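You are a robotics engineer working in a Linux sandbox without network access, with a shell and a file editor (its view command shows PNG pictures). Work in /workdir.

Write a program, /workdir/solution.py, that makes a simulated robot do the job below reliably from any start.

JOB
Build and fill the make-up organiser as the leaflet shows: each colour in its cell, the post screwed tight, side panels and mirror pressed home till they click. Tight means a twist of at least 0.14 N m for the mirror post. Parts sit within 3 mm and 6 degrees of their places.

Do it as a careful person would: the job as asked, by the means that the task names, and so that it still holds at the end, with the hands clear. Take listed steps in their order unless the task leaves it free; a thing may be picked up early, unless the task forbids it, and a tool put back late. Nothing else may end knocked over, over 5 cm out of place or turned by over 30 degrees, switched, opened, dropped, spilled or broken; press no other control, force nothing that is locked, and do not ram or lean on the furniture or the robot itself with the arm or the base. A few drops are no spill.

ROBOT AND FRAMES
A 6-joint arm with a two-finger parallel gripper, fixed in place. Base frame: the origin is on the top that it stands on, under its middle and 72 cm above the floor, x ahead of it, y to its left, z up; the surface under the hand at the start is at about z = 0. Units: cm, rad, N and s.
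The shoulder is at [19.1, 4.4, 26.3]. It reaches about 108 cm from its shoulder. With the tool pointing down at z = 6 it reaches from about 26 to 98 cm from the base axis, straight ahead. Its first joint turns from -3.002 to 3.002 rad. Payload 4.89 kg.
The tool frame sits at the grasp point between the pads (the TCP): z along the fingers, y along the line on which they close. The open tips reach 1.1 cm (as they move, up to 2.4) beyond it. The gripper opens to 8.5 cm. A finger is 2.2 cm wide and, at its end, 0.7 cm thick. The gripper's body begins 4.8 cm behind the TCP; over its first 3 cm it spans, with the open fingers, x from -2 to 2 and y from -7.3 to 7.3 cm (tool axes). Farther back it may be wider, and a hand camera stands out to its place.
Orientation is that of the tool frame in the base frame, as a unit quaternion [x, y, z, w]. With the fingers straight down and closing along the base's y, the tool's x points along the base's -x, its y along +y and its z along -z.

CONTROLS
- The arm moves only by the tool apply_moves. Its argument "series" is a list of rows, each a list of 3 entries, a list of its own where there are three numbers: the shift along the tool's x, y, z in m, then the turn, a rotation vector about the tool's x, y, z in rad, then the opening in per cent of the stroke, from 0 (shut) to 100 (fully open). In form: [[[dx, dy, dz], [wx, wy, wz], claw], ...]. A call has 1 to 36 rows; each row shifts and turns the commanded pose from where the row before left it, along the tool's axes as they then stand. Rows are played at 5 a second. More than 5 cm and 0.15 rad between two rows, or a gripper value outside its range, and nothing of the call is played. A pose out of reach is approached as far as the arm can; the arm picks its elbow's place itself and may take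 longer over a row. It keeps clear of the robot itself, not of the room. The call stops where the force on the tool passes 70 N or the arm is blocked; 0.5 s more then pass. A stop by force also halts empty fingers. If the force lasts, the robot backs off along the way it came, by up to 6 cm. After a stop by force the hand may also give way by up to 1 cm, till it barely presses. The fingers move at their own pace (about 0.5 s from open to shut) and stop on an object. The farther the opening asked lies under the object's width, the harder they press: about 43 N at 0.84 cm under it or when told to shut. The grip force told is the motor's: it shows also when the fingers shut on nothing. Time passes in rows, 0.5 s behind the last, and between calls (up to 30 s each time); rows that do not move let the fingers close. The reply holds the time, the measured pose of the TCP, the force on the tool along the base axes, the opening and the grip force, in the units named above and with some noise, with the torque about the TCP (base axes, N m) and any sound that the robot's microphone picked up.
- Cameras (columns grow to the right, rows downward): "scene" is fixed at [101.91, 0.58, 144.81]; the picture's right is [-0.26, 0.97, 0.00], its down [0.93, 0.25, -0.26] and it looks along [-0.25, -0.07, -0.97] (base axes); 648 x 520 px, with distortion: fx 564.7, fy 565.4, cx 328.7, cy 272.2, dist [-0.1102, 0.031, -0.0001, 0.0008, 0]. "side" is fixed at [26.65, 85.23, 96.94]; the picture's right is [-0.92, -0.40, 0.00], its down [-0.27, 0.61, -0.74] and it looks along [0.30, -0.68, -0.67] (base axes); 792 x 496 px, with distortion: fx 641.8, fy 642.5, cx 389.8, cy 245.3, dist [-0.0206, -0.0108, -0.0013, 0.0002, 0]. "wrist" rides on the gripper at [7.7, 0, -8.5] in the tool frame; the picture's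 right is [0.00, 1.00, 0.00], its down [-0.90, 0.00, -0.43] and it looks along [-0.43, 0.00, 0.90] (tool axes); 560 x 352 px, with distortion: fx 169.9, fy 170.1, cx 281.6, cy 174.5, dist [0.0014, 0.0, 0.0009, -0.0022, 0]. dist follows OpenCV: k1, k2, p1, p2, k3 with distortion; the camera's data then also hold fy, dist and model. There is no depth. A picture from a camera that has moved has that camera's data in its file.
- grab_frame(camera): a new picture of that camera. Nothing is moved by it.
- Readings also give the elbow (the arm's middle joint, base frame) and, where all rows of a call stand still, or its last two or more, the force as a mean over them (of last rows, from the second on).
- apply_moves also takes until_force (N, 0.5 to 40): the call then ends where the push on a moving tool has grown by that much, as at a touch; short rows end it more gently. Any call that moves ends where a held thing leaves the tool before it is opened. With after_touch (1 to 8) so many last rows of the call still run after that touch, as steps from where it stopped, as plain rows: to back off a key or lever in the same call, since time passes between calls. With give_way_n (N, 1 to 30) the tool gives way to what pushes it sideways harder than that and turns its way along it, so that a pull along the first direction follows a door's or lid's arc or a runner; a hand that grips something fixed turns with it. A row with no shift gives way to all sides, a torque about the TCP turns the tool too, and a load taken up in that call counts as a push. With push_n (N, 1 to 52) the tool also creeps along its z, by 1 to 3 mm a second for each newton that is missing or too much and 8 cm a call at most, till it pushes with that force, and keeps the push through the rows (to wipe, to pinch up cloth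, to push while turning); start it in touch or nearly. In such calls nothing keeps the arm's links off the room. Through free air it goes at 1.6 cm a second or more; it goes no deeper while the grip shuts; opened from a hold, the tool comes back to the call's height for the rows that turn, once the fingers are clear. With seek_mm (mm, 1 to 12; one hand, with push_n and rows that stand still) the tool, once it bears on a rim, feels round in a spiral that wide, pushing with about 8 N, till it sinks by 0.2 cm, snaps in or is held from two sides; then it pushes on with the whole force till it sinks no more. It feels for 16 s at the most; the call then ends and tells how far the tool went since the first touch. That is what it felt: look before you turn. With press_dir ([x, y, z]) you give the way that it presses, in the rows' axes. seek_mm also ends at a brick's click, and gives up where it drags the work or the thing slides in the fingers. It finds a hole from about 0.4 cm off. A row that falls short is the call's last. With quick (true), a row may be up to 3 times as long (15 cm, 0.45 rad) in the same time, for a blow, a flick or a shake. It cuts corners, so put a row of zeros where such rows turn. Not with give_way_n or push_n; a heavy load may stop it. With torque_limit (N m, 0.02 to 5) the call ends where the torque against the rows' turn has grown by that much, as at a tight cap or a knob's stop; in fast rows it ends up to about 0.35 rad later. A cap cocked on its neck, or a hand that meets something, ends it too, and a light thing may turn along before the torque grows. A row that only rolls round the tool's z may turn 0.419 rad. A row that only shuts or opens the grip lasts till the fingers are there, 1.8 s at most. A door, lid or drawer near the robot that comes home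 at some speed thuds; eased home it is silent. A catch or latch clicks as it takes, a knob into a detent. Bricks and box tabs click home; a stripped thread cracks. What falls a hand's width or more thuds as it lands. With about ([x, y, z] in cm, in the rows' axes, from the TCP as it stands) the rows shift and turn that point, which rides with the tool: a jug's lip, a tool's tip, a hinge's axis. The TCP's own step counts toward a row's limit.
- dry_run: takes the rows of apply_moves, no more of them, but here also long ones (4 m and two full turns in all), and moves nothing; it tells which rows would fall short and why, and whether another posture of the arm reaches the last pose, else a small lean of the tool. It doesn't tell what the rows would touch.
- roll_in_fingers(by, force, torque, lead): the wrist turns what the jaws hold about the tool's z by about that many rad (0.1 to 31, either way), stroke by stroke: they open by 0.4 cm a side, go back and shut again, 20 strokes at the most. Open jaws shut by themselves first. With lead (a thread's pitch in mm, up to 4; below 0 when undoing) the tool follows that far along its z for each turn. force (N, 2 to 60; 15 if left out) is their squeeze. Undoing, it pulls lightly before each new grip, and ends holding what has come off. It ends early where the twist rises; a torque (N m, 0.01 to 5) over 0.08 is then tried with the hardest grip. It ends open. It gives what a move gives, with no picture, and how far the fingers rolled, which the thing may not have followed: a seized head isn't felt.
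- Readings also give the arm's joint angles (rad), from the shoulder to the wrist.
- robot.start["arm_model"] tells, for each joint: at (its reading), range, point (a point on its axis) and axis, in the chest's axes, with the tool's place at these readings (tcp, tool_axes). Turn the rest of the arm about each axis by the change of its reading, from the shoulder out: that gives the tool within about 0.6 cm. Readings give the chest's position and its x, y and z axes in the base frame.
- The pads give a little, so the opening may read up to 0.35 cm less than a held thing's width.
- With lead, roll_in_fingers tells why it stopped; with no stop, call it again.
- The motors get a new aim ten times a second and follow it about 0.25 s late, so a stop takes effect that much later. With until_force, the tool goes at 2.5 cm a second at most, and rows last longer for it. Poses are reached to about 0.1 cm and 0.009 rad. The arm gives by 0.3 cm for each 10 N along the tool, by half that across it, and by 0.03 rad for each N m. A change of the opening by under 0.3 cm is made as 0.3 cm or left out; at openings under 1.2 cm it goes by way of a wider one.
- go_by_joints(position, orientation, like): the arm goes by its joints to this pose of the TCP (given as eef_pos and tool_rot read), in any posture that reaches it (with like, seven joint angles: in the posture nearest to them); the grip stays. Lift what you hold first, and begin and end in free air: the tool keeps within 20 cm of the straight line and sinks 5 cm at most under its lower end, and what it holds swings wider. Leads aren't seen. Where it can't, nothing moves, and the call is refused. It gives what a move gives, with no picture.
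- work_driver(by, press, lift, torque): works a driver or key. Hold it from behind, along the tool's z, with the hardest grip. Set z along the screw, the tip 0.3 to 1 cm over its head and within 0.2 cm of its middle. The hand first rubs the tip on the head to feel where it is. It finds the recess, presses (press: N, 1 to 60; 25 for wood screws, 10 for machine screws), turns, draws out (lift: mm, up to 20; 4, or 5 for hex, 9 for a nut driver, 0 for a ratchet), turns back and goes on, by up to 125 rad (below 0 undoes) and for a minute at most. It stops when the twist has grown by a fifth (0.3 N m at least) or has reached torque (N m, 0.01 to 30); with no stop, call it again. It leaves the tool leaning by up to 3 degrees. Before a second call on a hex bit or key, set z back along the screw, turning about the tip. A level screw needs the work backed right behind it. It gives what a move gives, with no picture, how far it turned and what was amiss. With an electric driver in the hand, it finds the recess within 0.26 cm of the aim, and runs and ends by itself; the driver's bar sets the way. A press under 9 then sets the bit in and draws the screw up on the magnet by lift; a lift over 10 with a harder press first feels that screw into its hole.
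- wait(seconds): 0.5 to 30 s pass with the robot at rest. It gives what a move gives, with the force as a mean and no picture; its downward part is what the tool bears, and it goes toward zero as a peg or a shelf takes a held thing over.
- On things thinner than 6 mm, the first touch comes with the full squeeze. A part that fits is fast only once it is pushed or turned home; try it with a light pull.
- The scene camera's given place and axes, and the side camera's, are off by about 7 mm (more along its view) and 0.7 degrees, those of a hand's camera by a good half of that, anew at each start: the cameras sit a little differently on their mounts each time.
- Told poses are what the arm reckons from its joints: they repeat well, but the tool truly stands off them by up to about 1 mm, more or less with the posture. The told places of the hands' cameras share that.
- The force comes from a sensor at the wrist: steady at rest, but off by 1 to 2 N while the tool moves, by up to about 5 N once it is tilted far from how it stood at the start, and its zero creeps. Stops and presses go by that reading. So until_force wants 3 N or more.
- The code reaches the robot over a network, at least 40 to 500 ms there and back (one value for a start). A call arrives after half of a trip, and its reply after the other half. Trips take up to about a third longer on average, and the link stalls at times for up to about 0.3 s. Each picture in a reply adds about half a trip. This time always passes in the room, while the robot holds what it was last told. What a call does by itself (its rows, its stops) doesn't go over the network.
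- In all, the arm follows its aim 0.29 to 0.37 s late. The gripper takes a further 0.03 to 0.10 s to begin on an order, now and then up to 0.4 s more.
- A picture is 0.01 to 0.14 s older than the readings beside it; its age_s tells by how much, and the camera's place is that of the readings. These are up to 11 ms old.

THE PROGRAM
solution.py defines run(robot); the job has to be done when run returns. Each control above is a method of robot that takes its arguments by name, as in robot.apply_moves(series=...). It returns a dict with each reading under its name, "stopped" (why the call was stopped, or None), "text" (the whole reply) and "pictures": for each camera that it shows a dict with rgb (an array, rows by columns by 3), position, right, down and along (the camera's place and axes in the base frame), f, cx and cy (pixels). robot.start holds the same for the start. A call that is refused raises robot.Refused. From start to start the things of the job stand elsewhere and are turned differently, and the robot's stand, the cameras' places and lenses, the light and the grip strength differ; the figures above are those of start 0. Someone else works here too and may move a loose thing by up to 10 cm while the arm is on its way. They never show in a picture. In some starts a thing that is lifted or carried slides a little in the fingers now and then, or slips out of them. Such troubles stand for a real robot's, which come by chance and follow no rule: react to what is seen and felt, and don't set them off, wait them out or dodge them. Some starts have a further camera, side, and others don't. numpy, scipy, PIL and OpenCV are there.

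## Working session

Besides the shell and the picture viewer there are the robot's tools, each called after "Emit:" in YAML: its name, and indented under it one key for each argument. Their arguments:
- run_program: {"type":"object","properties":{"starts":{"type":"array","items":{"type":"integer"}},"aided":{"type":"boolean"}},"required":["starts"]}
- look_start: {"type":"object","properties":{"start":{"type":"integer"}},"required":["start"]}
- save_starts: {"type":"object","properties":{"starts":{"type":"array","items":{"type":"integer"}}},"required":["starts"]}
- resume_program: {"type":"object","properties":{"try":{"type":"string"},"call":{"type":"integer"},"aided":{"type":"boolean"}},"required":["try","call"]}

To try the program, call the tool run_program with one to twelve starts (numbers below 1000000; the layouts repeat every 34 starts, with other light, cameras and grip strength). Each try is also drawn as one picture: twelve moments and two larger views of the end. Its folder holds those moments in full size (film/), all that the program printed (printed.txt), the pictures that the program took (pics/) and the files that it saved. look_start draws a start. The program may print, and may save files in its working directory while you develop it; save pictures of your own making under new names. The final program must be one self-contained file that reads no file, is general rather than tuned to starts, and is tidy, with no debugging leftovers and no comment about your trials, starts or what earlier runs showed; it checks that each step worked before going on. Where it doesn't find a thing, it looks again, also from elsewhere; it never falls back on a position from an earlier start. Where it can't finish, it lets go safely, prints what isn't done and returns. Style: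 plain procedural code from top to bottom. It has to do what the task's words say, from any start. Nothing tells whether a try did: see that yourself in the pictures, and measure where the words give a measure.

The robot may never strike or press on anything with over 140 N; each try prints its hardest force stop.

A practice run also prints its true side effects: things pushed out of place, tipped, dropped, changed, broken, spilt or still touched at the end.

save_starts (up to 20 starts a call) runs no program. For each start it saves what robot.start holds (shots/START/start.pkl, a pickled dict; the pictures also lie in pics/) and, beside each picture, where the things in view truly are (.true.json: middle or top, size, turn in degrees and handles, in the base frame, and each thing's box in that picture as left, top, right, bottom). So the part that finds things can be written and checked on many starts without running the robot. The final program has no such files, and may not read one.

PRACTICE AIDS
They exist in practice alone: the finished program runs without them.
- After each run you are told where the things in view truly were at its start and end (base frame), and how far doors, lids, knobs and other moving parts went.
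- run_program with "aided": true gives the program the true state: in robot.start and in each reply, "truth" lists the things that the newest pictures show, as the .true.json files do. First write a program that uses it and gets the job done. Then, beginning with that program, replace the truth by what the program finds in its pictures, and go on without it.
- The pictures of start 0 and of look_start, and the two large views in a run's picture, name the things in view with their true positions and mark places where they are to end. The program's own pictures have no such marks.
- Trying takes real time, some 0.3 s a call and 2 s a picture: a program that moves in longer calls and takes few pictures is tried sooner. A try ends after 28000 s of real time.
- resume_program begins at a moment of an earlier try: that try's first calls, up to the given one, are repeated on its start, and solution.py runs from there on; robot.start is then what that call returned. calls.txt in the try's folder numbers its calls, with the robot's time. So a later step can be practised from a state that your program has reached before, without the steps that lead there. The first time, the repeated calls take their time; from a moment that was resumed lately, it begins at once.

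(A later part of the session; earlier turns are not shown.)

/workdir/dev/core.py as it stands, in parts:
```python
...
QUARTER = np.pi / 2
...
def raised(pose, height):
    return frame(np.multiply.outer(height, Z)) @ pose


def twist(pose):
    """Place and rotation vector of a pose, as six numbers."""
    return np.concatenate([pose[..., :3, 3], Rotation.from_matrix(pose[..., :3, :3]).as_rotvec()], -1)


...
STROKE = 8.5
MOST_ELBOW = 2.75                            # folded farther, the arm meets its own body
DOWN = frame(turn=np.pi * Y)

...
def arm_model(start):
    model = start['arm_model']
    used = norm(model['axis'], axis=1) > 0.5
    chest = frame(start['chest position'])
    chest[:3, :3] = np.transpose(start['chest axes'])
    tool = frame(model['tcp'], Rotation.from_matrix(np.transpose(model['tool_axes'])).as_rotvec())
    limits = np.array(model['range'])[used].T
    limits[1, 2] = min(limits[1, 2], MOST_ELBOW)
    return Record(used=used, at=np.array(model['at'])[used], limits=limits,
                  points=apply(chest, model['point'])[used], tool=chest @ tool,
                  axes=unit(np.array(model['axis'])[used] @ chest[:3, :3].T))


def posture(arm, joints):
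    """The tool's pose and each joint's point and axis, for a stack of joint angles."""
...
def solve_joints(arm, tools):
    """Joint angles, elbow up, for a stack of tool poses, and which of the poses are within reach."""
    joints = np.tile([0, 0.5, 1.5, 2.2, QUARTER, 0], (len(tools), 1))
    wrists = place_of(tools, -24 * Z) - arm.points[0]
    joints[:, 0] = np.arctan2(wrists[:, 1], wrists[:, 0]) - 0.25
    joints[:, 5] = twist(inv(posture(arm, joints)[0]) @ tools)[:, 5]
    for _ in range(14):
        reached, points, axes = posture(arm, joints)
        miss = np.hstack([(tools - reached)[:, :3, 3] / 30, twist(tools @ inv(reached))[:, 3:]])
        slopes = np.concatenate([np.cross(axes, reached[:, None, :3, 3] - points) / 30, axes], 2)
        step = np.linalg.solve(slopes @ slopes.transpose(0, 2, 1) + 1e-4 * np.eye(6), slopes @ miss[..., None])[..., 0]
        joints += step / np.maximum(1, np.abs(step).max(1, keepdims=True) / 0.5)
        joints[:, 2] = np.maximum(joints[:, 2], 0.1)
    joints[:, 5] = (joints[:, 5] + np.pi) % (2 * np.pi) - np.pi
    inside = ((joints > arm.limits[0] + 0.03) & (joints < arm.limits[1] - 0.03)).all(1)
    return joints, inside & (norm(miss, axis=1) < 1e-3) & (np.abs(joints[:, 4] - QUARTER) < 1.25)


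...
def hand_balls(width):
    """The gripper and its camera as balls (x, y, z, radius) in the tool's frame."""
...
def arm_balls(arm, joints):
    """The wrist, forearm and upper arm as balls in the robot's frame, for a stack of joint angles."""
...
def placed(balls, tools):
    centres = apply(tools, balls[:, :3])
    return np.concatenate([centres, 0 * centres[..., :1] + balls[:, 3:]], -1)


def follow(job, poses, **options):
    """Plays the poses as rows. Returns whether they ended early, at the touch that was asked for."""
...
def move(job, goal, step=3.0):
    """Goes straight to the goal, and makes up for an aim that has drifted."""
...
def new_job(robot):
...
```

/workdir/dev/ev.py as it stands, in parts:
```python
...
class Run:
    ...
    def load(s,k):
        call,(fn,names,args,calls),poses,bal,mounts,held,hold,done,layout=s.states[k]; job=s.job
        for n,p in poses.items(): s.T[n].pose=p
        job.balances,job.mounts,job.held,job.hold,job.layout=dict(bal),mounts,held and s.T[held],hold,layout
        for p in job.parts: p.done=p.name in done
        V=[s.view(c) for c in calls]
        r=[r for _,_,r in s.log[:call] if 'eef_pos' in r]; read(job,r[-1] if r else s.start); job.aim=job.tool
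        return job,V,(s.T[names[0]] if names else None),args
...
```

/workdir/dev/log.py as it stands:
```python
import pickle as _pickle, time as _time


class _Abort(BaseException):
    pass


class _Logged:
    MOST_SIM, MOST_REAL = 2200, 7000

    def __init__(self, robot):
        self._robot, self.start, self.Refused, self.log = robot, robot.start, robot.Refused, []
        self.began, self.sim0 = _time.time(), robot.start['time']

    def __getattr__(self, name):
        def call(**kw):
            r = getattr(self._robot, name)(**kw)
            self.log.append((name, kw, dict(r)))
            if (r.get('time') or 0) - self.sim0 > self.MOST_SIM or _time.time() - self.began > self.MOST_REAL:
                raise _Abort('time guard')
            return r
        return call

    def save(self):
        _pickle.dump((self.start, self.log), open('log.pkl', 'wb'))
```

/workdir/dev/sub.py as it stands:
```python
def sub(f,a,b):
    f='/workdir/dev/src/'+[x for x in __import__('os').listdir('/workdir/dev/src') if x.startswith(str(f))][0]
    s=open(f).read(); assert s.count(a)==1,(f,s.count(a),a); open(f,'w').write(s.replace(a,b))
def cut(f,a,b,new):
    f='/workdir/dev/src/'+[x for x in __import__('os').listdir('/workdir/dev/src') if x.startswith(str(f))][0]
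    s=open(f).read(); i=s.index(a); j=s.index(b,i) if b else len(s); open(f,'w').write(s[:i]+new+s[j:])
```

```bash
cd /workdir/dev; cat > q2.py <<'E'
from ev import *
Q=[];tag=[]
for d in sorted(glob.glob('/workdir/runs/014_start*')):
    start,log=pickle.load(open(d+'/log.pkl','rb'))
    for i,(name,kw,r) in enumerate(log):
        if 'joint angles' in r and name=='apply_moves':
            Q.append(np.delete(r['joint angles'],2)); tag.append((d[-7:],i+1,'body' in r['text']))
arm=arm_model(start); pickle.dump((Q,tag,arm),open('/tmp/q.pkl','wb'))
print(start['arm_model'])
E
python q2.py; cat > q3.py <<'E'
from dbg import *
Q,tag,arm=pickle.load(open('/tmp/q.pkl','rb')); Q=np.array(Q)
tools,pts,axes=posture(arm,Q)
H=placed(hand_balls(8.5),tools); A=arm_balls(arm,Q)
D=norm(H[:,:,None,:3]-A[:,None,:,:3],axis=-1)-H[:,:,None,3]-A[:,None,:,3]
for name,sl in (('wrist',slice(3,6)),('fore',slice(6,14)),('upper',slice(14,21))):
    d=D[:,:,sl].min((1,2)); print(name)
    seen=set()
    for k in np.argsort(d)[:60]:
        key=tuple((Q[k,2:]*10).round())
        if key in seen: continue
        seen.add(key)
        if len(seen)<14: print('  %.2f'%d[k],tag[k],Q[k].round(2),np.unravel_index(D[k,:,sl].argmin(),D[k,:,sl].shape),H.shape[1])
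E
python q3.py
```

```text
{'at': [0.3468, 0.12671, 0.0, 1.96943, 2.09527, 1.57115, 0.34697], 'range': [[-2.96706, 2.96706], [-1.65806, 1.95477], [0.0, 0.0], [0.03491, 2.86234], [-1.15192, 4.76475], [-2.96706, 2.96706], [-3.05433, 3.05433]], 'point': [[6.0, 0.0, 0.0], [1.31, 12.98, 0.0], [1.31, 12.98, 0.0], [10.81, 2.48, 42.16], [42.71, 14.01, 22.51], [38.39, 25.95, 22.51], [47.79, 29.35, 12.5]], 'axis': [[0.0, 0.0, 1.0], [-0.3399, 0.9405, 0.0], [0.0, 0.0, 0.0], [-0.3399, 0.9405, 0.0], [0.3399, -0.9405, 0.0], [-0.9405, -0.3399, 0.0008], [-0.0007, -0.0005, -1.0]], 'slides': [False, False, False, False, False, False, False], 'tcp': [47.78, 29.34, -1.71], 'tool_axes': [[-1.0, 0.0001, 0.0007], [0.0001, 1.0, -0.0005], [-0.0007, -0.0005, -1.0]]}
wrist
  -1.92 ('start56', 282, False) [-0.21  1.04  0.93  1.22  2.39 -0.65] (np.int64(114), np.int64(2)) 115
  -1.91 ('start56', 287, False) [-0.21  1.11  0.94  1.29  2.39 -0.65] (np.int64(114), np.int64(2)) 115
  -1.26 ('start56', 288, False) [-0.15  1.18  0.7   1.08  2.35 -0.6 ] (np.int64(114), np.int64(2)) 115
  -0.70 ('start56', 291, False) [-0.11  1.06  0.94  1.18  2.32 -0.56] (np.int64(114), np.int64(2)) 115
  -0.26 ('start66', 283, False) [-0.24  0.8   1.51  1.86  2.24 -0.9 ] (np.int64(114), np.int64(2)) 115
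  -0.25 ('start66', 275, False) [-0.24  0.71  1.49  1.74  2.24 -0.9 ] (np.int64(114), np.int64(2)) 115
  -0.25 ('start66', 278, False) [-0.24  0.73  1.49  1.76  2.24 -0.9 ] (np.int64(114), np.int64(2)) 115
  -0.10 ('start41', 284, False) [-0.26  0.84  1.44  1.79  2.22 -0.86] (np.int64(114), np.int64(2)) 115
  -0.09 ('start41', 280, False) [-0.26  0.75  1.41  1.68  2.22 -0.86] (np.int64(114), np.int64(2)) 115
  0.02 ('start66', 286, False) [-0.19  0.79  1.38  1.69  2.22 -0.84] (np.int64(114), np.int64(2)) 115
  0.24 ('start41', 288, False) [-0.21  0.83  1.3   1.62  2.2  -0.81] (np.int64(114), np.int64(2)) 115
  0.33 ('start46', 327, False) [-1.02  0.84  2.04  3.22  2.58  1.17] (np.int64(92), np.int64(2)) 115
  0.35 ('start46', 323, False) [-1.02  0.68  2.06  3.09  2.58  1.17] (np.int64(92), np.int64(2)) 115
fore
  -0.90 ('start56', 282, False) [-0.21  1.04  0.93  1.22  2.39 -0.65] (np.int64(114), np.int64(0)) 115
  -0.89 ('start56', 287, False) [-0.21  1.11  0.94  1.29  2.39 -0.65] (np.int64(114), np.int64(0)) 115
  -0.38 ('start56', 288, False) [-0.15  1.18  0.7   1.08  2.35 -0.6 ] (np.int64(114), np.int64(0)) 115
  0.08 ('start56', 291, False) [-0.11  1.06  0.94  1.18  2.32 -0.56] (np.int64(114), np.int64(0)) 115
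  0.77 ('start66', 283, False) [-0.24  0.8   1.51  1.86  2.24 -0.9 ] (np.int64(114), np.int64(0)) 115
  0.78 ('start66', 275, False) [-0.24  0.71  1.49  1.74  2.24 -0.9 ] (np.int64(114), np.int64(0)) 115
  0.78 ('start66', 278, False) [-0.24  0.73  1.49  1.76  2.24 -0.9 ] (np.int64(114), np.int64(0)) 115
  0.87 ('start41', 284, False) [-0.26  0.84  1.44  1.79  2.22 -0.86] (np.int64(114), np.int64(0)) 115
  0.88 ('start41', 280, False) [-0.26  0.75  1.41  1.68  2.22 -0.86] (np.int64(114), np.int64(0)) 115
  0.96 ('start66', 286, False) [-0.19  0.79  1.38  1.69  2.22 -0.84] (np.int64(114), np.int64(0)) 115
  1.13 ('start41', 287, False) [-0.21  0.83  1.3   1.62  2.2  -0.81] (np.int64(114), np.int64(0)) 115
  1.20 ('start66', 288, False) [-0.14  0.71  1.54  1.72  2.19 -0.79] (np.int64(114), np.int64(0)) 115
  1.66 ('start46', 327, False) [-1.02  0.84  2.04  3.22  2.58  1.17] (np.int64(92), np.int64(0)) 115
upper
  4.14 ('start35', 408, False) [-0.46 -0.32  2.64  2.07  1.5   0.28] (np.int64(114), np.int64(6)) 115
  4.43 ('start35', 407, False) [-0.46 -0.23  2.68  2.2   1.5   0.28] (np.int64(114), np.int64(6)) 115
  4.72 ('start60', 465, False) [-0.43 -0.31  2.64  2.08  1.48  0.36] (np.int64(114), np.int64(6)) 115
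  4.99 ('start30', 413, False) [-0.43 -0.22  2.68  2.22  1.48  0.35] (np.int64(114), np.int64(6)) 115
  5.17 ('start35', 405, False) [-0.48 -0.35  2.58  1.98  1.5   0.27] (np.int64(114), np.int64(6)) 115
  5.53 ('start35', 403, False) [-0.48 -0.37  2.56  1.94  1.5   0.25] (np.int64(114), np.int64(6)) 115
  8.37 ('start46', 15, False) [-0.99 -0.56  2.63  2.06  1.57  2.18] (np.int64(90), np.int64(6)) 115
  8.77 ('start67', 395, False) [ 0.04 -0.2   2.64  2.45  1.57  0.03] (np.int64(114), np.int64(6)) 115
  9.07 ('start67', 397, False) [ 0.04 -0.15  2.66  2.5   1.57  0.1 ] (np.int64(114), np.int64(6)) 115
  9.68 ('start67', 400, False) [ 0.04 -0.05  2.69  2.64  1.57  0.1 ] (np.int64(114), np.int64(6)) 115
  10.59 ('start67', 399, False) [0.04 0.08 2.71 2.79 1.57 0.1 ] (np.int64(114), np.int64(6)) 115
```

```bash
cd /workdir/dev; cat build.py; cat > probe2.py <<'E'
def run(robot):
    import pickle
    job = new_job(robot)
    out = []
    q0 = np.array([-0.2, 0.1, 1.5, 1.4, QUARTER, 0])
    def go(q):
        qs = np.linspace(job.joints, q, 3 + int(np.abs(q - job.joints).max() / 0.05))
        follow(job, list(posture(job.arm, qs)[0][1:]) + [posture(job.arm, q[None])[0][0]])
    move(job, raised(job.aim, 15))
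    for opening in (8.5, 2.5):
      job.opening = opening
      for q3, q4 in ((1.5, 1.4), (1.8, 3.0), (1.0, 0.3), (2.4, 2.2)):
        for q6 in np.arange(-2.8, 2.81, 0.4):
            q = np.array([-0.2, 0.0 if q3 < 2 else -0.3, q3, q4, QUARTER, q6])
            try:
                go(q)
            except Setback as e:
                out.append((opening, q3, q4, q6, 0, str(e))); continue
            for sign in (1, -1):
                qs = np.tile(job.joints, (33, 1)); qs[:, 4] += sign * np.arange(33) * 0.04
                P = posture(job.arm, qs)[0]
                steps = twist(inv(P[:-1]) @ P[1:])
                rows = [[(s[:3] / 100).tolist(), s[3:].tolist(), 100 * job.opening / STROKE] for s in steps]
                r = robot.dry_run(series=rows)
                out.append((opening, q3, q4, q6, sign, r['text']))
        if opening < 5: break
    pickle.dump(out, open('probe.pkl', 'wb'))
    print(out[0], out[-1])
E
python build.py probe2.py
```

```text
import sys,glob
core=''.join(open(f).read() for f in sorted(glob.glob('/workdir/dev/src/*.py')))
open('/workdir/dev/core.py','w').write(core)
open('/workdir/solution.py','w').write(core+''.join('\n\n'+open(f).read() for f in sys.argv[1:]))
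```

Emit:
run_program:
  starts: [9]
  aided: true

```text
start 9: the program ran to its end; ended at 327 s after 239 calls; force stops 0; side effects: none; picture: runs/015_start9/film.png
truly, at the start (base frame, cm): organiser base middle [60.1, -13.4, 1.8], turned 135.0 degrees; long divider middle [75.1, -40.7, 2.4], turned 133.0 degrees; short divider middle [86.4, -41.7, 2.4], turned -137.0 degrees; short divider middle [74.7, -29.3, 2.4], turned -137.0 degrees; nail varnish bottle middle [90.3, -26.2, 4.4], turned 133.0 degrees; nail varnish bottle middle [82.6, -37.7, 4.4], turned 133.0 degrees; nail varnish bottle middle [85.5, -19.9, 4.4], turned 85.0 degrees; nail varnish bottle middle [78.4, -33.3, 4.4], turned 133.0 degrees; nail varnish bottle middle [97.3, -33.8, 4.4], turned 13.0 degrees; nail varnish bottle middle [82.8, -25.5, 4.4], turned 165.0 degrees; top panel middle [52.3, 13.3, 2.4], turned 114.0 degrees; little drawer middle [40.3, 23.5, 2.8], turned -70.0 degrees; ring dish middle [39.1, 11.1, 2.2], turned 135.0 degrees; brush cup middle [32.2, 14.5, 4.5], turned 135.0 degrees; side panel middle [46.7, 3.5, 3.8], turned 135.0 degrees; side panel middle [43.1, 7.1, 3.8], turned 135.0 degrees
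truly, at the end (base frame, cm): organiser base middle [60.1, -13.4, 1.8], turned 135.0 degrees; long divider middle [75.1, -40.7, 2.4], turned 133.0 degrees; short divider middle [86.4, -41.7, 2.4], turned -137.0 degrees; short divider middle [74.7, -29.3, 2.4], turned -137.0 degrees; nail varnish bottle middle [90.3, -26.2, 4.4], turned 133.0 degrees; nail varnish bottle middle [82.6, -37.7, 4.4], turned 133.0 degrees; nail varnish bottle middle [85.5, -19.9, 4.4], turned 85.0 degrees; nail varnish bottle middle [78.4, -33.3, 4.4], turned 133.0 degrees; nail varnish bottle middle [97.3, -33.8, 4.4], turned 13.0 degrees; nail varnish bottle middle [82.8, -25.5, 4.4], turned 165.0 degrees; top panel middle [52.3, 13.3, 2.4], turned 114.0 degrees; little drawer middle [40.3, 23.5, 2.8], turned -70.0 degrees; ring dish middle [39.1, 11.1, 2.2], turned 135.0 degrees; brush cup middle [32.2, 14.5, 4.5], turned 135.0 degrees; side panel middle [46.7, 3.5, 3.8], turned 135.0 degrees; side panel middle [43.1, 7.1, 3.8], turned 135.0 degrees
(8.5, 1.5, 1.4, np.float64(-2.8), 1, 'every row is in reach') (2.5, 1.5, 1.4, np.float64(2.799999999999999), -1, 'every row is in reach')
```

```bash
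cd /workdir/dev; python - <<'E'
import pickle,re,itertools
out=pickle.load(open('/workdir/runs/015_start9/probe.pkl','rb'))
print({re.sub(r'[\d.]+','#',o[5])[:200] for o in out})
for key,g in itertools.groupby(out,lambda o:o[:3]):
    g=list(g); print(key)
    for s in (1,-1):
        print('  ',s,' '.join('%.1f:%s'%(o[3],'-' if 'every' in o[5] else '%.2f'%(1.571+s*0.04*int(re.search(r'rows? (\d+)',o[5]).group(1)))) for o in g if o[4]==s))
    print([o[3:] for o in g if o[4]==0][:2])
E
```

```text
{"would fall short: row #, #, #, #, #, # (row #: the arm would meet the robot's body; short by # cm and # rad; no clear posture reaches the last pose from here; it does with the tool turned by [#, #, -#", "would fall short: row #, #, #, #, #, #, #, # (row #: the arm would meet the robot's body; short by # cm and # rad; no clear posture reaches the last pose from here; it does with the tool turned by [#,", "would fall short: row #, #, #, #, #, #, #, #, #, # (row #: the arm would meet the robot's body; short by # cm and # rad; no clear posture reaches the last pose from here; it does with the tool turned ", "would fall short: row #, #, #, #, # (row #: the arm would meet the robot's body; short by # cm and # rad; no clear posture reaches the last pose from here; it does with the tool turned by [-#, -#, #] ", "would fall short: row # (row #: the arm would meet the robot's body; short by # cm and # rad; no clear posture reaches the last pose from here; it does with the tool turned by [#, #, #] rad about the ", "would fall short: row #, #, # (row #: the arm would meet the robot's body; short by # cm and # rad; no clear posture reaches the last pose from here; it does with the tool turned by [#, -#, -#] rad ab", "would fall short: row #, # (row #: the arm would meet the robot's body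; short by # cm and # rad; no clear posture reaches the last pose from here; it does with the tool turned by [#, #, -#] rad about ", "would fall short: row # (row #: the arm would meet the robot's body; short by # cm and # rad; no clear posture reaches the last pose from here; it does with the tool turned by [#, #, -#] rad about the", "would fall short: row #, #, #, #, #, # (row #: the arm would meet the robot's body; short by # cm and # rad; no clear posture reaches the last pose from here; it does with the tool turned by [-#, #, -", "would fall short: row #, #, #, #, #, #, #, #, #, #, # (row #: the arm would meet the robot's body; short by # cm and # rad; no clear posture reaches the last pose from here; it does with the tool turn", "would fall short: row # (row #: the arm would meet the robot's body; short by # cm and # rad; no clear posture reaches the last pose from here; it does with the tool turned by [#, -#, #] rad about the", "would fall short: row #, #, #, #, #, #, #, # (row #: the arm would meet the robot's body; short by # cm and # rad; no clear posture reaches the last pose from here; it does with the tool turned by [-#", "would fall short: row #, #, #, #, # (row #: the arm would meet the robot's body; short by # cm and # rad; no clear posture reaches the last pose from here; it does with the tool turned by [#, #, -#] r", "would fall short: row #, #, #, #, #, #, # (row #: the arm would meet the robot's body; short by # cm and # rad; no clear posture reaches the last pose from here; it does with the tool turned by [#, -#", "would fall short: row #, # (row #: the arm would meet the robot's body; short by # cm and # rad; another posture of the arm reaches the last pose)", 'every row is in reach', "would fall short: row #, #, #, #, #, #, # (row #: the arm would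 meet the robot's body; short by # cm and # rad; another posture of the arm reaches the last pose)", "would fall short: row #, #, #, # (row #: the arm would meet the robot's body; short by # cm and # rad; no clear posture reaches the last pose from here; it does with the tool turned by [#, #, -#] rad ", "would fall short: row #, #, #, #, #, #, #, #, #, #, #, # (row #: the arm would meet the robot's body; short by # cm and # rad; no clear posture reaches the last pose from here; it does with the tool t", "would fall short: row #, #, #, #, #, #, # (row #: the arm would meet the robot's body; short by # cm and # rad; no clear posture reaches the last pose from here; it does with the tool turned by [-#, -", "would fall short: row #, #, #, #, #, #, # (row #: the arm would meet the robot's body; short by # cm and # rad; no clear posture reaches the last pose from here; it does with the tool turned by [-#, #", "would fall short: row #, # (row #: the arm would meet the robot's body; short by # cm and # rad; no clear posture reaches the last pose from here; it does with the tool turned by [#, -#, #] rad about ", "would fall short: row #, # (row #: the arm would meet the robot's body; short by # cm and # rad; no clear posture reaches the last pose from here; it does with the tool turned by [-#, #, -#] rad about", "would fall short: row #, #, #, #, #, # (row #: the arm would meet the robot's body; short by # cm and # rad; another posture of the arm reaches the last pose)"}
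(8.5, 1.5, 1.4)
   1 -2.8:- -2.4:2.61 -2.0:2.61 -1.6:2.69 -1.2:- -0.8:- -0.4:- -0.0:- 0.4:2.77 0.8:2.61 1.2:2.61 1.6:2.73 2.0:- 2.4:- 2.8:-
   -1 -2.8:- -2.4:- -2.0:- -1.6:- -1.2:- -0.8:- -0.4:- -0.0:- 0.4:- 0.8:- 1.2:- 1.6:- 2.0:- 2.4:- 2.8:-
[]
(8.5, 1.8, 3.0)
   1 -2.8:- -2.4:2.61 -2.0:2.61 -1.6:2.65 -1.2:2.81 -0.8:- -0.4:- -0.0:- 0.4:- 0.8:2.61 1.2:2.61 1.6:2.69 2.0:2.85 2.4:- 2.8:-
   -1 -2.8:- -2.4:- -2.0:- -1.6:- -1.2:- -0.8:- -0.4:- -0.0:- 0.4:- 0.8:- 1.2:- 1.6:- 2.0:- 2.4:- 2.8:-
[]
(8.5, 1.0, 0.3)
   1 -2.8:- -2.4:2.49 -2.0:2.41 -1.6:2.41 -1.2:2.61 -0.8:- -0.4:- -0.0:- 0.4:- 0.8:2.45 1.2:2.41 1.6:2.45 2.0:2.65 2.4:- 2.8:-
   -1 -2.8:- -2.4:- -2.0:- -1.6:- -1.2:- -0.8:- -0.4:- -0.0:- 0.4:- 0.8:- 1.2:- 1.6:- 2.0:- 2.4:- 2.8:-
[]
(8.5, 2.4, 2.2)
   1 -2.8:- -2.4:2.57 -2.0:2.57 -1.6:2.65 -1.2:2.81 -0.8:- -0.4:- -0.0:- 0.4:- 0.8:2.57 1.2:2.57 1.6:2.65 2.0:2.85 2.4:- 2.8:-
   -1 -2.8:- -2.4:- -2.0:- -1.6:- -1.2:- -0.8:- -0.4:- -0.0:- 0.4:- 0.8:- 1.2:- 1.6:- 2.0:- 2.4:- 2.8:-
[]
(2.5, 1.5, 1.4)
   1 -2.8:- -2.4:2.85 -2.0:2.81 -1.6:2.85 -1.2:- -0.8:- -0.4:- -0.0:- 0.4:- 0.8:2.81 1.2:2.81 1.6:2.85 2.0:- 2.4:- 2.8:-
   -1 -2.8:- -2.4:- -2.0:- -1.6:- -1.2:- -0.8:- -0.4:- -0.0:- 0.4:- 0.8:- 1.2:- 1.6:- 2.0:- 2.4:- 2.8:-
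[]
```

```bash
cd /workdir/dev; cat > q4.py <<'E'
from dbg import *
import re
Q,tag,arm=pickle.load(open('/tmp/q.pkl','rb'))
out=pickle.load(open('/workdir/runs/015_start9/probe.pkl','rb'))
B=[];F=[]
for o in out:
    if o[0]<8 or o[4]!=1: continue
    if 'every' in o[5]: F.append([-0.2,0,o[1],o[2],1.571+1.28,o[3]])
    else: B.append([-0.2,0,o[1],o[2],1.571+0.04*(int(re.search(r'rows? (\d+)',o[5]).group(1))-1),o[3]])
B+=[[-0.92,0.73,2.04,2.955,2.604,1.346],[0.04,0.84,1.834,3.06,2.567,1.117]]
def g(Q):
    Q=np.array(Q); tools,pts,axes=posture(arm,Q)
    H=placed(np.array([(0,s*6.3,-8.5,1.2) for s in (-1,1)]+[(0,s*6.7,-4.5,1.2) for s in (-1,1)]),tools); A=arm_balls(arm,Q)[:,3:9]
    D=norm(H[:,:,None,:3]-A[:,None,:,:3],axis=-1)-H[:,:,None,3]-A[:,None,:,3]
    H=placed(hand_balls(8.5)[:-5],tools)
    E=norm(H[:,:,None,:3]-A[:,None,:,:3],axis=-1)-H[:,:,None,3]-A[:,None,:,3]
    return D.min((1,2)),E.min((1,2))
for q,a,b in zip(B,*g(B)): print(np.round(q[2:],2),'%.2f %.2f'%(a,b))
print(np.sort(g(F)[0]).round(1),np.sort(g(F)[1]).round(1))
a=g(Q)[0]; print([(tag[k][:2],round(a[k],1)) for k in np.argsort(a)[:60:4]])
E
python q4.py
```

```text
[ 1.5   1.4   2.57 -2.4 ] 0.22 0.33
[ 1.5   1.4   2.57 -2.  ] 0.40 0.41
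[ 1.5   1.4   2.65 -1.6 ] 0.97 0.65
[1.5  1.4  2.73 0.4 ] 0.67 0.29
[1.5  1.4  2.57 0.8 ] 0.14 0.32
[1.5  1.4  2.57 1.2 ] 0.56 0.51
[1.5  1.4  2.69 1.6 ] 0.76 0.41
[ 1.8   3.    2.57 -2.4 ] 0.22 0.33
[ 1.8   3.    2.57 -2.  ] 0.40 0.41
[ 1.8   3.    2.61 -1.6 ] 1.50 1.17
[ 1.8   3.    2.77 -1.2 ] 1.69 1.22
[1.8  3.   2.57 0.8 ] 0.14 0.32
[1.8  3.   2.57 1.2 ] 0.56 0.51
[1.8  3.   2.65 1.6 ] 1.28 0.92
[1.8  3.   2.81 2.  ] 1.53 0.94
[ 1.    0.3   2.45 -2.4 ] 1.43 1.38
[ 1.    0.3   2.37 -2.  ] 0.81 1.09
[ 1.    0.3   2.37 -1.6 ] 0.93 1.01
[ 1.    0.3   2.57 -1.2 ] 1.28 1.19
[1.   0.3  2.41 0.8 ] 1.42 1.25
[1.   0.3  2.37 1.2 ] 0.81 1.07
[1.   0.3  2.41 1.6 ] 0.90 0.96
[1.   0.3  2.61 2.  ] 1.41 1.14
[ 2.4   2.2   2.53 -2.4 ] 0.60 0.75
[ 2.4   2.2   2.53 -2.  ] 0.89 0.88
[ 2.4   2.2   2.61 -1.6 ] 1.50 1.17
[ 2.4   2.2   2.77 -1.2 ] 1.69 1.22
[2.4  2.2  2.53 0.8 ] 0.53 0.75
[2.4  2.2  2.53 1.2 ] 1.06 0.99
[2.4  2.2  2.61 1.6 ] 1.80 1.44
[2.4  2.2  2.81 2.  ] 1.53 0.94
[2.04 2.96 2.6  1.35] 0.67 0.49
[1.83 3.06 2.57 1.12] 0.39 0.42
[0.7 0.7 0.7 0.7 1.  1.  1.  1.  1.  1.8 2.1 3.1 3.1 3.1 3.1 3.1 3.1 3.1 3.5 3.5 3.5 4.2 4.5 5.1 5.1 5.1 5.4 5.4 5.4] [0.2 0.2 0.2 0.2 0.6 0.6 0.6 0.6 0.6 1.  1.  1.  1.  1.  1.  1.  1.  1.1 1.1 1.1 1.1 1.6 1.6 1.6 1.6 1.6 1.6 1.6 1.6]
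[(('start46', 327), np.float64(0.3)), (('start46', 329), np.float64(0.4)), (('start61', 373), np.float64(0.4)), (('start61', 377), np.float64(0.4)), (('start61', 372), np.float64(0.4)), (('start66', 371), np.float64(0.5)), (('start66', 367), np.float64(0.6)), (('start61', 367), np.float64(0.6)), (('start61', 360), np.float64(0.6)), (('start46', 334), np.float64(0.7)), (('start46', 341), np.float64(0.7)), (('start46', 336), np.float64(0.7)), (('start60', 357), np.float64(1.1)), (('start66', 363), np.float64(1.1)), (('start60', 355), np.float64(1.1))]
```

```bash
cd /workdir/dev; python - <<'E'
from sub import *
sub('30',"""MOST_ELBOW = 2.75                            # folded farther, the arm meets its own body
""","""MOST_ELBOW, MOST_WRIST = 2.75, 2.4           # bent farther, the arm meets itself
LEAST_WRIST = 0.3                            # any straighter, the wrist locks
""")
sub('30',"""    limits[1, 2] = min(limits[1, 2], MOST_ELBOW)
""","""    limits[1, 2], limits[:, 4] = MOST_ELBOW, (LEAST_WRIST, MOST_WRIST)
""")
sub('30'," & (np.abs(joints[:, 4] - QUARTER) < 1.25)","")
E
python build.py log.py trace.py;  OMP_NUM_THREADS=1 timeout 550 python kin.py 2>&1 | cut -c1-150 | head -70
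```

```text
== 34 (0) rows 1846 18s
  teal bottle STAGE cost 0.97 lean 31/30 at [0.6 0.  2.2]
  teal bottle STAGE cost 0.95 lean 31/30 at [0.6 0.  2.2]
  teal bottle final cost 1.92 lean 30/60 at [0.5 0.  4.6]
== 35 (1) rows 1767 13s
  brush cup final cost 1.26 lean 44/45 at [0.8 0.  5. ]
  brush cup final cost 1.28 lean 44/45 at [-0.8  0.   5. ]
== 41 (7) rows 1777 14s
  orange bottle final cost 1.67 lean 45/45 at [-0.4  0.   4.5]
  orange bottle final cost 1.64 lean 45/45 at [-0.4  0.   4.5]
== 46 (12) rows 1837 20s
  orange bottle STAGE cost 0.79 lean 14/15 at [0.5 0.  0.9]
  orange bottle STAGE cost 0.77 lean 14/15 at [0.5 0.  0.9]
  orange bottle final cost 1.83 lean 45/45 at [0.4 0.  4.5]
  brush cup final cost 0.57 lean 30/30 at [-0.6  0.   4.8]
  brush cup final cost 0.55 lean 30/30 at [-0.6  0.   4.8]
  ring dish final cost 0.52 lean 15/15 at [-0.1  0.   1.1]
  mirror final cost 0.56 lean 30/30 at [0.5 0.  8.3]
  mirror final cost 0.55 lean 30/30 at [0.5 0.  8.3]
== 50 (16) rows 1802 22s
  teal bottle STAGE cost 1.17 lean 20/15 at [0.5 0.  0.9]
  teal bottle STAGE cost 1.16 lean 20/15 at [0.5 0.  0.9]
  teal bottle final cost 1.73 lean 30/60 at [0.5 0.  4.6]
== 56 (22) rows 1858 18s
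  blue bottle STAGE cost 1.50 lean 25/30 at [-0.4  0.   1. ]
  blue bottle final cost 1.62 lean 45/45 at [0.4 0.  4.5]
  blue bottle final cost 1.61 lean 45/45 at [0.4 0.  4.5]
== 60 (26) rows 1827 15s
  top panel final cost 0.59 lean 16/0 at [0.  0.  0.1]
  top panel final cost 0.56 lean 16/0 at [0.  0.  0.1]
  teal bottle STAGE cost 1.68 lean 32/30 at [0.4 0.  1.1]
  teal bottle STAGE cost 1.67 lean 32/30 at [0.4 0.  1.1]
  teal bottle final cost 1.73 lean 30/60 at [0.5 0.  4.6]
== 61 (27) rows 1794 16s
  yellow bottle STAGE cost 1.71 lean 32/30 at [0.4 0.  1.1]
  yellow bottle STAGE cost 1.70 lean 32/30 at [0.4 0.  1.1]
  yellow bottle final cost 1.76 lean 30/60 at [0.5 0.  4.6]
== 66 (32) rows 1871 19s
  orange bottle final cost 1.57 lean 43/45 at [-0.8  0.   5.2]
  orange bottle final cost 1.54 lean 43/45 at [-0.8  0.   5.2]
  yellow bottle STAGE cost 1.14 lean 29/30 at [0.6 0.  2.2]
  yellow bottle STAGE cost 1.09 lean 29/30 at [0.6 0.  2.2]
  yellow bottle final cost 1.72 lean 30/60 at [1.  0.  5.4]
== 67 (33) rows 1854 17s
  orange bottle STAGE cost 0.97 lean 26/15 at [-0.7  0.   2.1]
  orange bottle final cost 1.62 lean 45/45 at [0.4 0.  4.5]
```

```bash
cd /workdir/runs; for s in 35 3 41 46 50 17 56 60 61 30 66 67; do echo "=== $s"; python - 014_start$s/trace.txt <<'E'
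import sys,re
for l in open(sys.argv[1]):
    l=l.rstrip()
    m=re.search(r' find .* (0\.\d\d) ',l)
    f=re.search(r'feel ([\d.]+) short (-?[\d.]+)',l)
    show='!!' in l and 'clear_hand' not in l or 'MISSING' in l or 'base False' in l or 'took False' in l or 'pressed False' in l
    if m: m=re.search(r'find [a-z ]+ (\d\.\d\d)',l); show|=float(m.group(1))<0.3
    if f: show|= f.group(1) in('8','3.5') and float(f.group(2))>0.75
    if show: print(l[:125])
E
done
```

```text
=== 35
  12    29  find base 0.21 [1.66 0.  ] [-0. -0.  0.]  4s
  89   192  feel 8 short 1.36 miss [ 0.01 -0.01 -0.02] F [-2.8 -2.1  1.4]
 134   269  feel 8 short 2.06 miss [ 0.02 -0.05  0.14] F [0.1 0.2 4.9]
=== 3
  12    27  find base 0.25 [0.73 0.01] [ 0. -0. -0.]  4s
  42   111  feel 8 short 1.29 miss [-0.01  0.03  0.04] F [ 0.  -0.1  0.3]
 122   258  feel 8 short 0.80 miss [0.07 0.1  0.16] F [-2.9  0.7  4.5]
 157   318  feel 8 short 0.92 miss [ 0.04 -0.05  0.15] F [-0.4 -0.4  3.3]
 161   324  feel 8 short 0.86 miss [ 0.07 -0.02  0.16] F [1.4 2.6 3.7]
 197   386  find drawer 0.23 [0.08 0.01] [ 42.79 -12.64   0.74] up 0.98 5s
=== 41
  12    31  find base 0.24 [0.91 0.  ] [-0.  0.  0.]  4s
  23    67  find base 0.25 [1.55 0.  ] [-0.  0. -0.]  4s
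  33    91  find drawer 0.28  [ 35.7  -15.45   4.34] up -1.00 10s
  46   172 !! advance it slipped out of the fingers
 118   332  feel 8 short 1.50 miss [ 0.   -0.06  0.04] F [1.5 2.  0.9]
=== 46
  39   122  feel 8 short 2.10 miss [-0.01  0.03  0.29] F [-4.   4.1  7.4]
  90   232  feel 8 short 2.17 miss [-0.09 -0.03  0.24] F [-1.9  1.   4.4]
 149   351  feel 8 short 0.87 miss [ 0.03 -0.06  0.15] F [-0.2  0.9  4.7]
 157   367  feel 8 short 0.77 miss [ 0.02 -0.02  0.14] F [-1.3  1.5  3.3]
 186   428  feel 8 short 1.67 miss [0.11 0.04 0.3 ] F [0.  2.3 7.6]
 188   431 !! insert it does not go in
 251   574  find drawer 0.27 [0. 0.] [ 3.39 -2.56  1.4 ]  7s
 333   769 !! check stopped in row 2: the arm was blocked (arm near the robot's body); the commanded pose is now the measured
=== 50
  12    28  find base 0.29 [0.19 0.01] [0. 0. 0.]  3s
  65   153  feel 8 short 1.32 miss [0.02 0.   0.05] F [-0.3  0.   0.1]
  89   201  feel 8 short 2.28 miss [ 0.1  -0.06  0.29] F [-1.8  0.5  7.1]
  94   210  feel 8 short 2.22 miss [ 0.07 -0.09  0.25] F [-3.1 -1.   6.9]
  98   218  feel 8 short 2.32 miss [0.02 0.01 0.15] F [-0.5  3.2  3.7]
 106   230  feel 8 short 1.38 miss [ 0.06  0.01 -0.01] F [-0.1 -0.5  1. ]
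 203   408  feel 3.5 short 2.71 miss [0.08 0.12 0.1 ] F [ 4.1  3.  -0.5]
 208   418  feel 3.5 short 2.57 miss [0.07 0.12 0.04] F [ 2.8  3.8 -0.1]
 211   425  feel 3.5 short 2.72 miss [-0.01  0.01  0.07] F [ 1.2  1.  -0.2]
 215   434  feel 3.5 short 2.71 miss [0.08 0.09 0.12] F [2.5 3.4 0.6]
 219   442  feel 3.5 short 2.66 miss [0.04 0.12 0.08] F [2.8 2.1 0.5]
 225   453  feel 3.5 short 2.83 miss [0.07 0.11 0.08] F [1.9 3.  0.3]
 226   455 !! insert it does not go in
 253   519  feel 3.5 short 2.85 miss [0.1  0.12 0.11] F [4.2 2.8 0. ]
=== 17
  85   183  feel 8 short 2.14 miss [0.02 0.   0.3 ] F [1.8 4.6 6.5]
  90   192  feel 8 short 2.11 miss [ 0.02 -0.02  0.3 ] F [2.6 2.4 6.4]
  94   199  feel 8 short 2.21 miss [-0.08 -0.05  0.15] F [-0.9  2.6  3.6]
  99   208  feel 8 short 2.05 miss [-0.06 -0.1   0.21] F [-0.6  1.2  5.1]
 163   313  feel 8 short 0.91 miss [ 0.02 -0.04  0.29] F [-1.7 -0.6  8.3]
 167   319  feel 8 short 0.86 miss [-0.    0.02  0.14] F [0.  0.9 6.2]
=== 56
  12    27  find base 0.23 [0.25 0.04] [0. 0. 0.]  3s
=== 60
  12    26  find base 0.28 [0.83 0.01] [-0.  0.  0.]  3s
 131   249  feel 8 short 0.96 miss [-0.01  0.02  0.29] F [-0.5  1.3  6.9]
 135   255  feel 8 short 0.93 miss [-0.05 -0.    0.15] F [0.1 0.5 4.1]
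 190   346  feel 3.5 short 2.27 miss [ 0.04  0.05 -0.04] F [ 1.9 -0.6 -0.6]
 194   353  feel 3.5 short 2.78 miss [-0.03  0.04  0.08] F [ 1.5  2.3 -0.3]
 202   365  feel 3.5 short 2.13 miss [0.   0.03 0.02] F [-0.4  2.6  0. ]
 336   592 !! take the fingers met something on their way
=== 61
  12    29  find base 0.27 [0.93 0.01] [-0.  0. -0.]  4s
  62   150  feel 8 short 2.29 miss [-0.05 -0.11  0.32] F [-2.  -2.1  6.6]
  66   157  feel 8 short 2.48 miss [-0.04 -0.13  0.14] F [-2.1 -3.8  4.9]
  70   165  feel 8 short 2.18 miss [0.   0.02 0.23] F [2.2 2.3 3.2]
  74   172  feel 8 short 2.27 miss [-0.04 -0.05  0.14] F [-0.6  0.6  4.9]
  79   182  feel 8 short 1.25 miss [0.02 0.   0.3 ] F [ 2.1 -0.3  3.8]
 107   233  feel 8 short 1.32 miss [ 0.02 -0.02  0.07] F [ 0.2  0.1 -0.5]
 114   241  find right short divider 0.19 [0.01 0.  ] [-6.16 -1.93  1.4 ]  6s
 372   706 !! check out of reach
=== 30
  12    27  find base 0.23 [0.19 0.02] [-0.  0. -0.]  3s
  88   186  feel 8 short 1.67 miss [ 0.01 -0.04  0.1 ] F [ 4.1 -3.1  1.5]
 175   324  find drawer 0.23 [0.11 0.02] [ 38.68 -17.51   0.7 ] up 0.98 5s
=== 66
   1     0  find base 0.13    1s
  15    37  find base 0.28 [0.96 0.01] [0. 0. 0.]  4s
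 150   336 !! take the fingers did not close on it as they should
 195   427  feel 3.5 short 2.71 miss [0.11 0.21 0.13] F [ 4.3  5.3 -0.1]
 200   437  feel 3.5 short 2.61 miss [0.14 0.15 0.1 ] F [3.6 4.7 0.5]
 204   446  feel 3.5 short 2.62 miss [0.06 0.09 0.14] F [2.8 2.3 0. ]
=== 67
  12    30  find base 0.21 [0.69 0.02] [ 0.  0. -0.]  3s
  62   159  feel 8 short 2.26 miss [ 0.04 -0.02  0.26] F [-1.1  0.8  4.9]
  67   168  feel 8 short 2.16 miss [ 0.04 -0.08  0.26] F [-2.1 -2.   4.9]
  72   178  feel 8 short 2.33 miss [ 0.1  -0.02  0.29] F [1.9 1.6 7.2]
 122   273  feel 8 short 0.83 miss [-0.02  0.05  0.28] F [-1.7 -0.2  7.1]
 126   280  feel 8 short 0.86 miss [0.01 0.05 0.15] F [-0.7  0.   3.3]
 131   288  feel 8 short 0.91 miss [0.01 0.01 0.3 ] F [-2.  -0.8  8.6]
 214   442  feel 3.5 short 1.21 miss [-0.04  0.01  0.02] F [-0.7  1.2  0.2]
 298   608  took False 8.5 0.0
```

```bash
cd /workdir/dev; python - <<'E'
from ev import *
R=Run(14,17)
for i in range(78,90):
    n,kw,r=R.log[i]
    print(i+1,n,r.get('eef_pos'),r.get('contact_force'),r.get('wrist_torque'),r.get('grip_width'),len(r.get('truth') or []))
print(R.log[82][2]['truth'][:4])
print([ (s[0],s[1][0]) for s in R.states[28:50]])
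E
```

```text
79 apply_moves [67.14, -15.15, 11.49] [-0.4, 0.0, 0.1] [0.02, -0.05, 0.01] 0.4 16
80 apply_moves [67.17, -15.17, 10.56] [0.4, -0.5, -0.2] [0.08, 0.06, 0.01] 0.4 16
81 grab_frame None None None None 16
82 apply_moves [67.17, -15.17, 10.56] [0.0, -0.5, 0.0] [0.06, 0.0, 0.01] 0.4 16
83 apply_moves [67.22, -15.14, 7.4] [1.0, 0.5, 0.3] [-0.01, 0.03, 0.02] 0.4 16
84 apply_moves [67.21, -15.15, 7.42] [2.7, 3.1, 2.6] [0.01, -0.01, 0.0] 0.4 16
85 apply_moves [67.22, -15.14, 7.4] [1.8, 4.1, 6.5] [0.04, 0.09, 0.01] 0.4 16
86 apply_moves [67.17, -15.25, 9.25] [0.1, -0.3, -0.9] [0.05, 0.0, 0.0] 0.4 16
87 apply_moves [67.07, -15.17, 9.55] [0.3, -0.3, -0.2] [0.06, 0.04, -0.01] 0.4 16
88 apply_moves [67.17, -15.1, 7.37] [2.1, 0.9, 1.6] [0.03, -0.02, 0.02] 0.4 16
89 apply_moves [67.12, -15.08, 7.4] [3.0, 0.7, 3.0] [-0.04, 0.02, 0.05] 0.4 16
90 apply_moves [67.13, -15.07, 7.37] [2.9, 2.1, 6.2] [-0.15, 0.1, 0.01] 0.4 16
[{'name': 'organiser base', 'centre': [60.1, -13.4, 1.8], 'size': [29.6, 13.4, 3.6], 'yaw': 135.0, 'tilt': 0, 'foot_top_z': [0.0, 3.6]}, {'name': 'long divider', 'centre': [67.2, -17.8, 2.9], 'size': [11.6, 0.4, 3.0], 'yaw': 135.0, 'tilt': 0, 'foot_top_z': [1.4, 4.4]}, {'name': 'short divider', 'centre': [68.5, -19.2, 2.9], 'size': [7.8, 0.4, 3.0], 'yaw': -135.0, 'tilt': 0, 'foot_top_z': [1.4, 4.4]}, {'name': 'short divider', 'centre': [65.8, -16.6, 5.0], 'size': [7.8, 0.4, 3.0], 'yaw': -135.0, 'tilt': 0, 'foot_top_z': [3.4, 6.5]}]
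[(45, 'plan'), (49, 'find'), (49, 'plan'), (55, 'follow_base'), (58, 'follow_base'), (67, 'follow_base'), (67, 'plan'), (71, 'follow_base'), (71, 'find'), (71, 'plan'), (78, 'follow_base'), (81, 'follow_base'), (109, 'follow_base'), (109, 'plan'), (114, 'follow_base'), (114, 'find'), (114, 'plan'), (120, 'follow_base'), (123, 'follow_base'), (136, 'plan'), (140, 'find'), (140, 'plan')]
```

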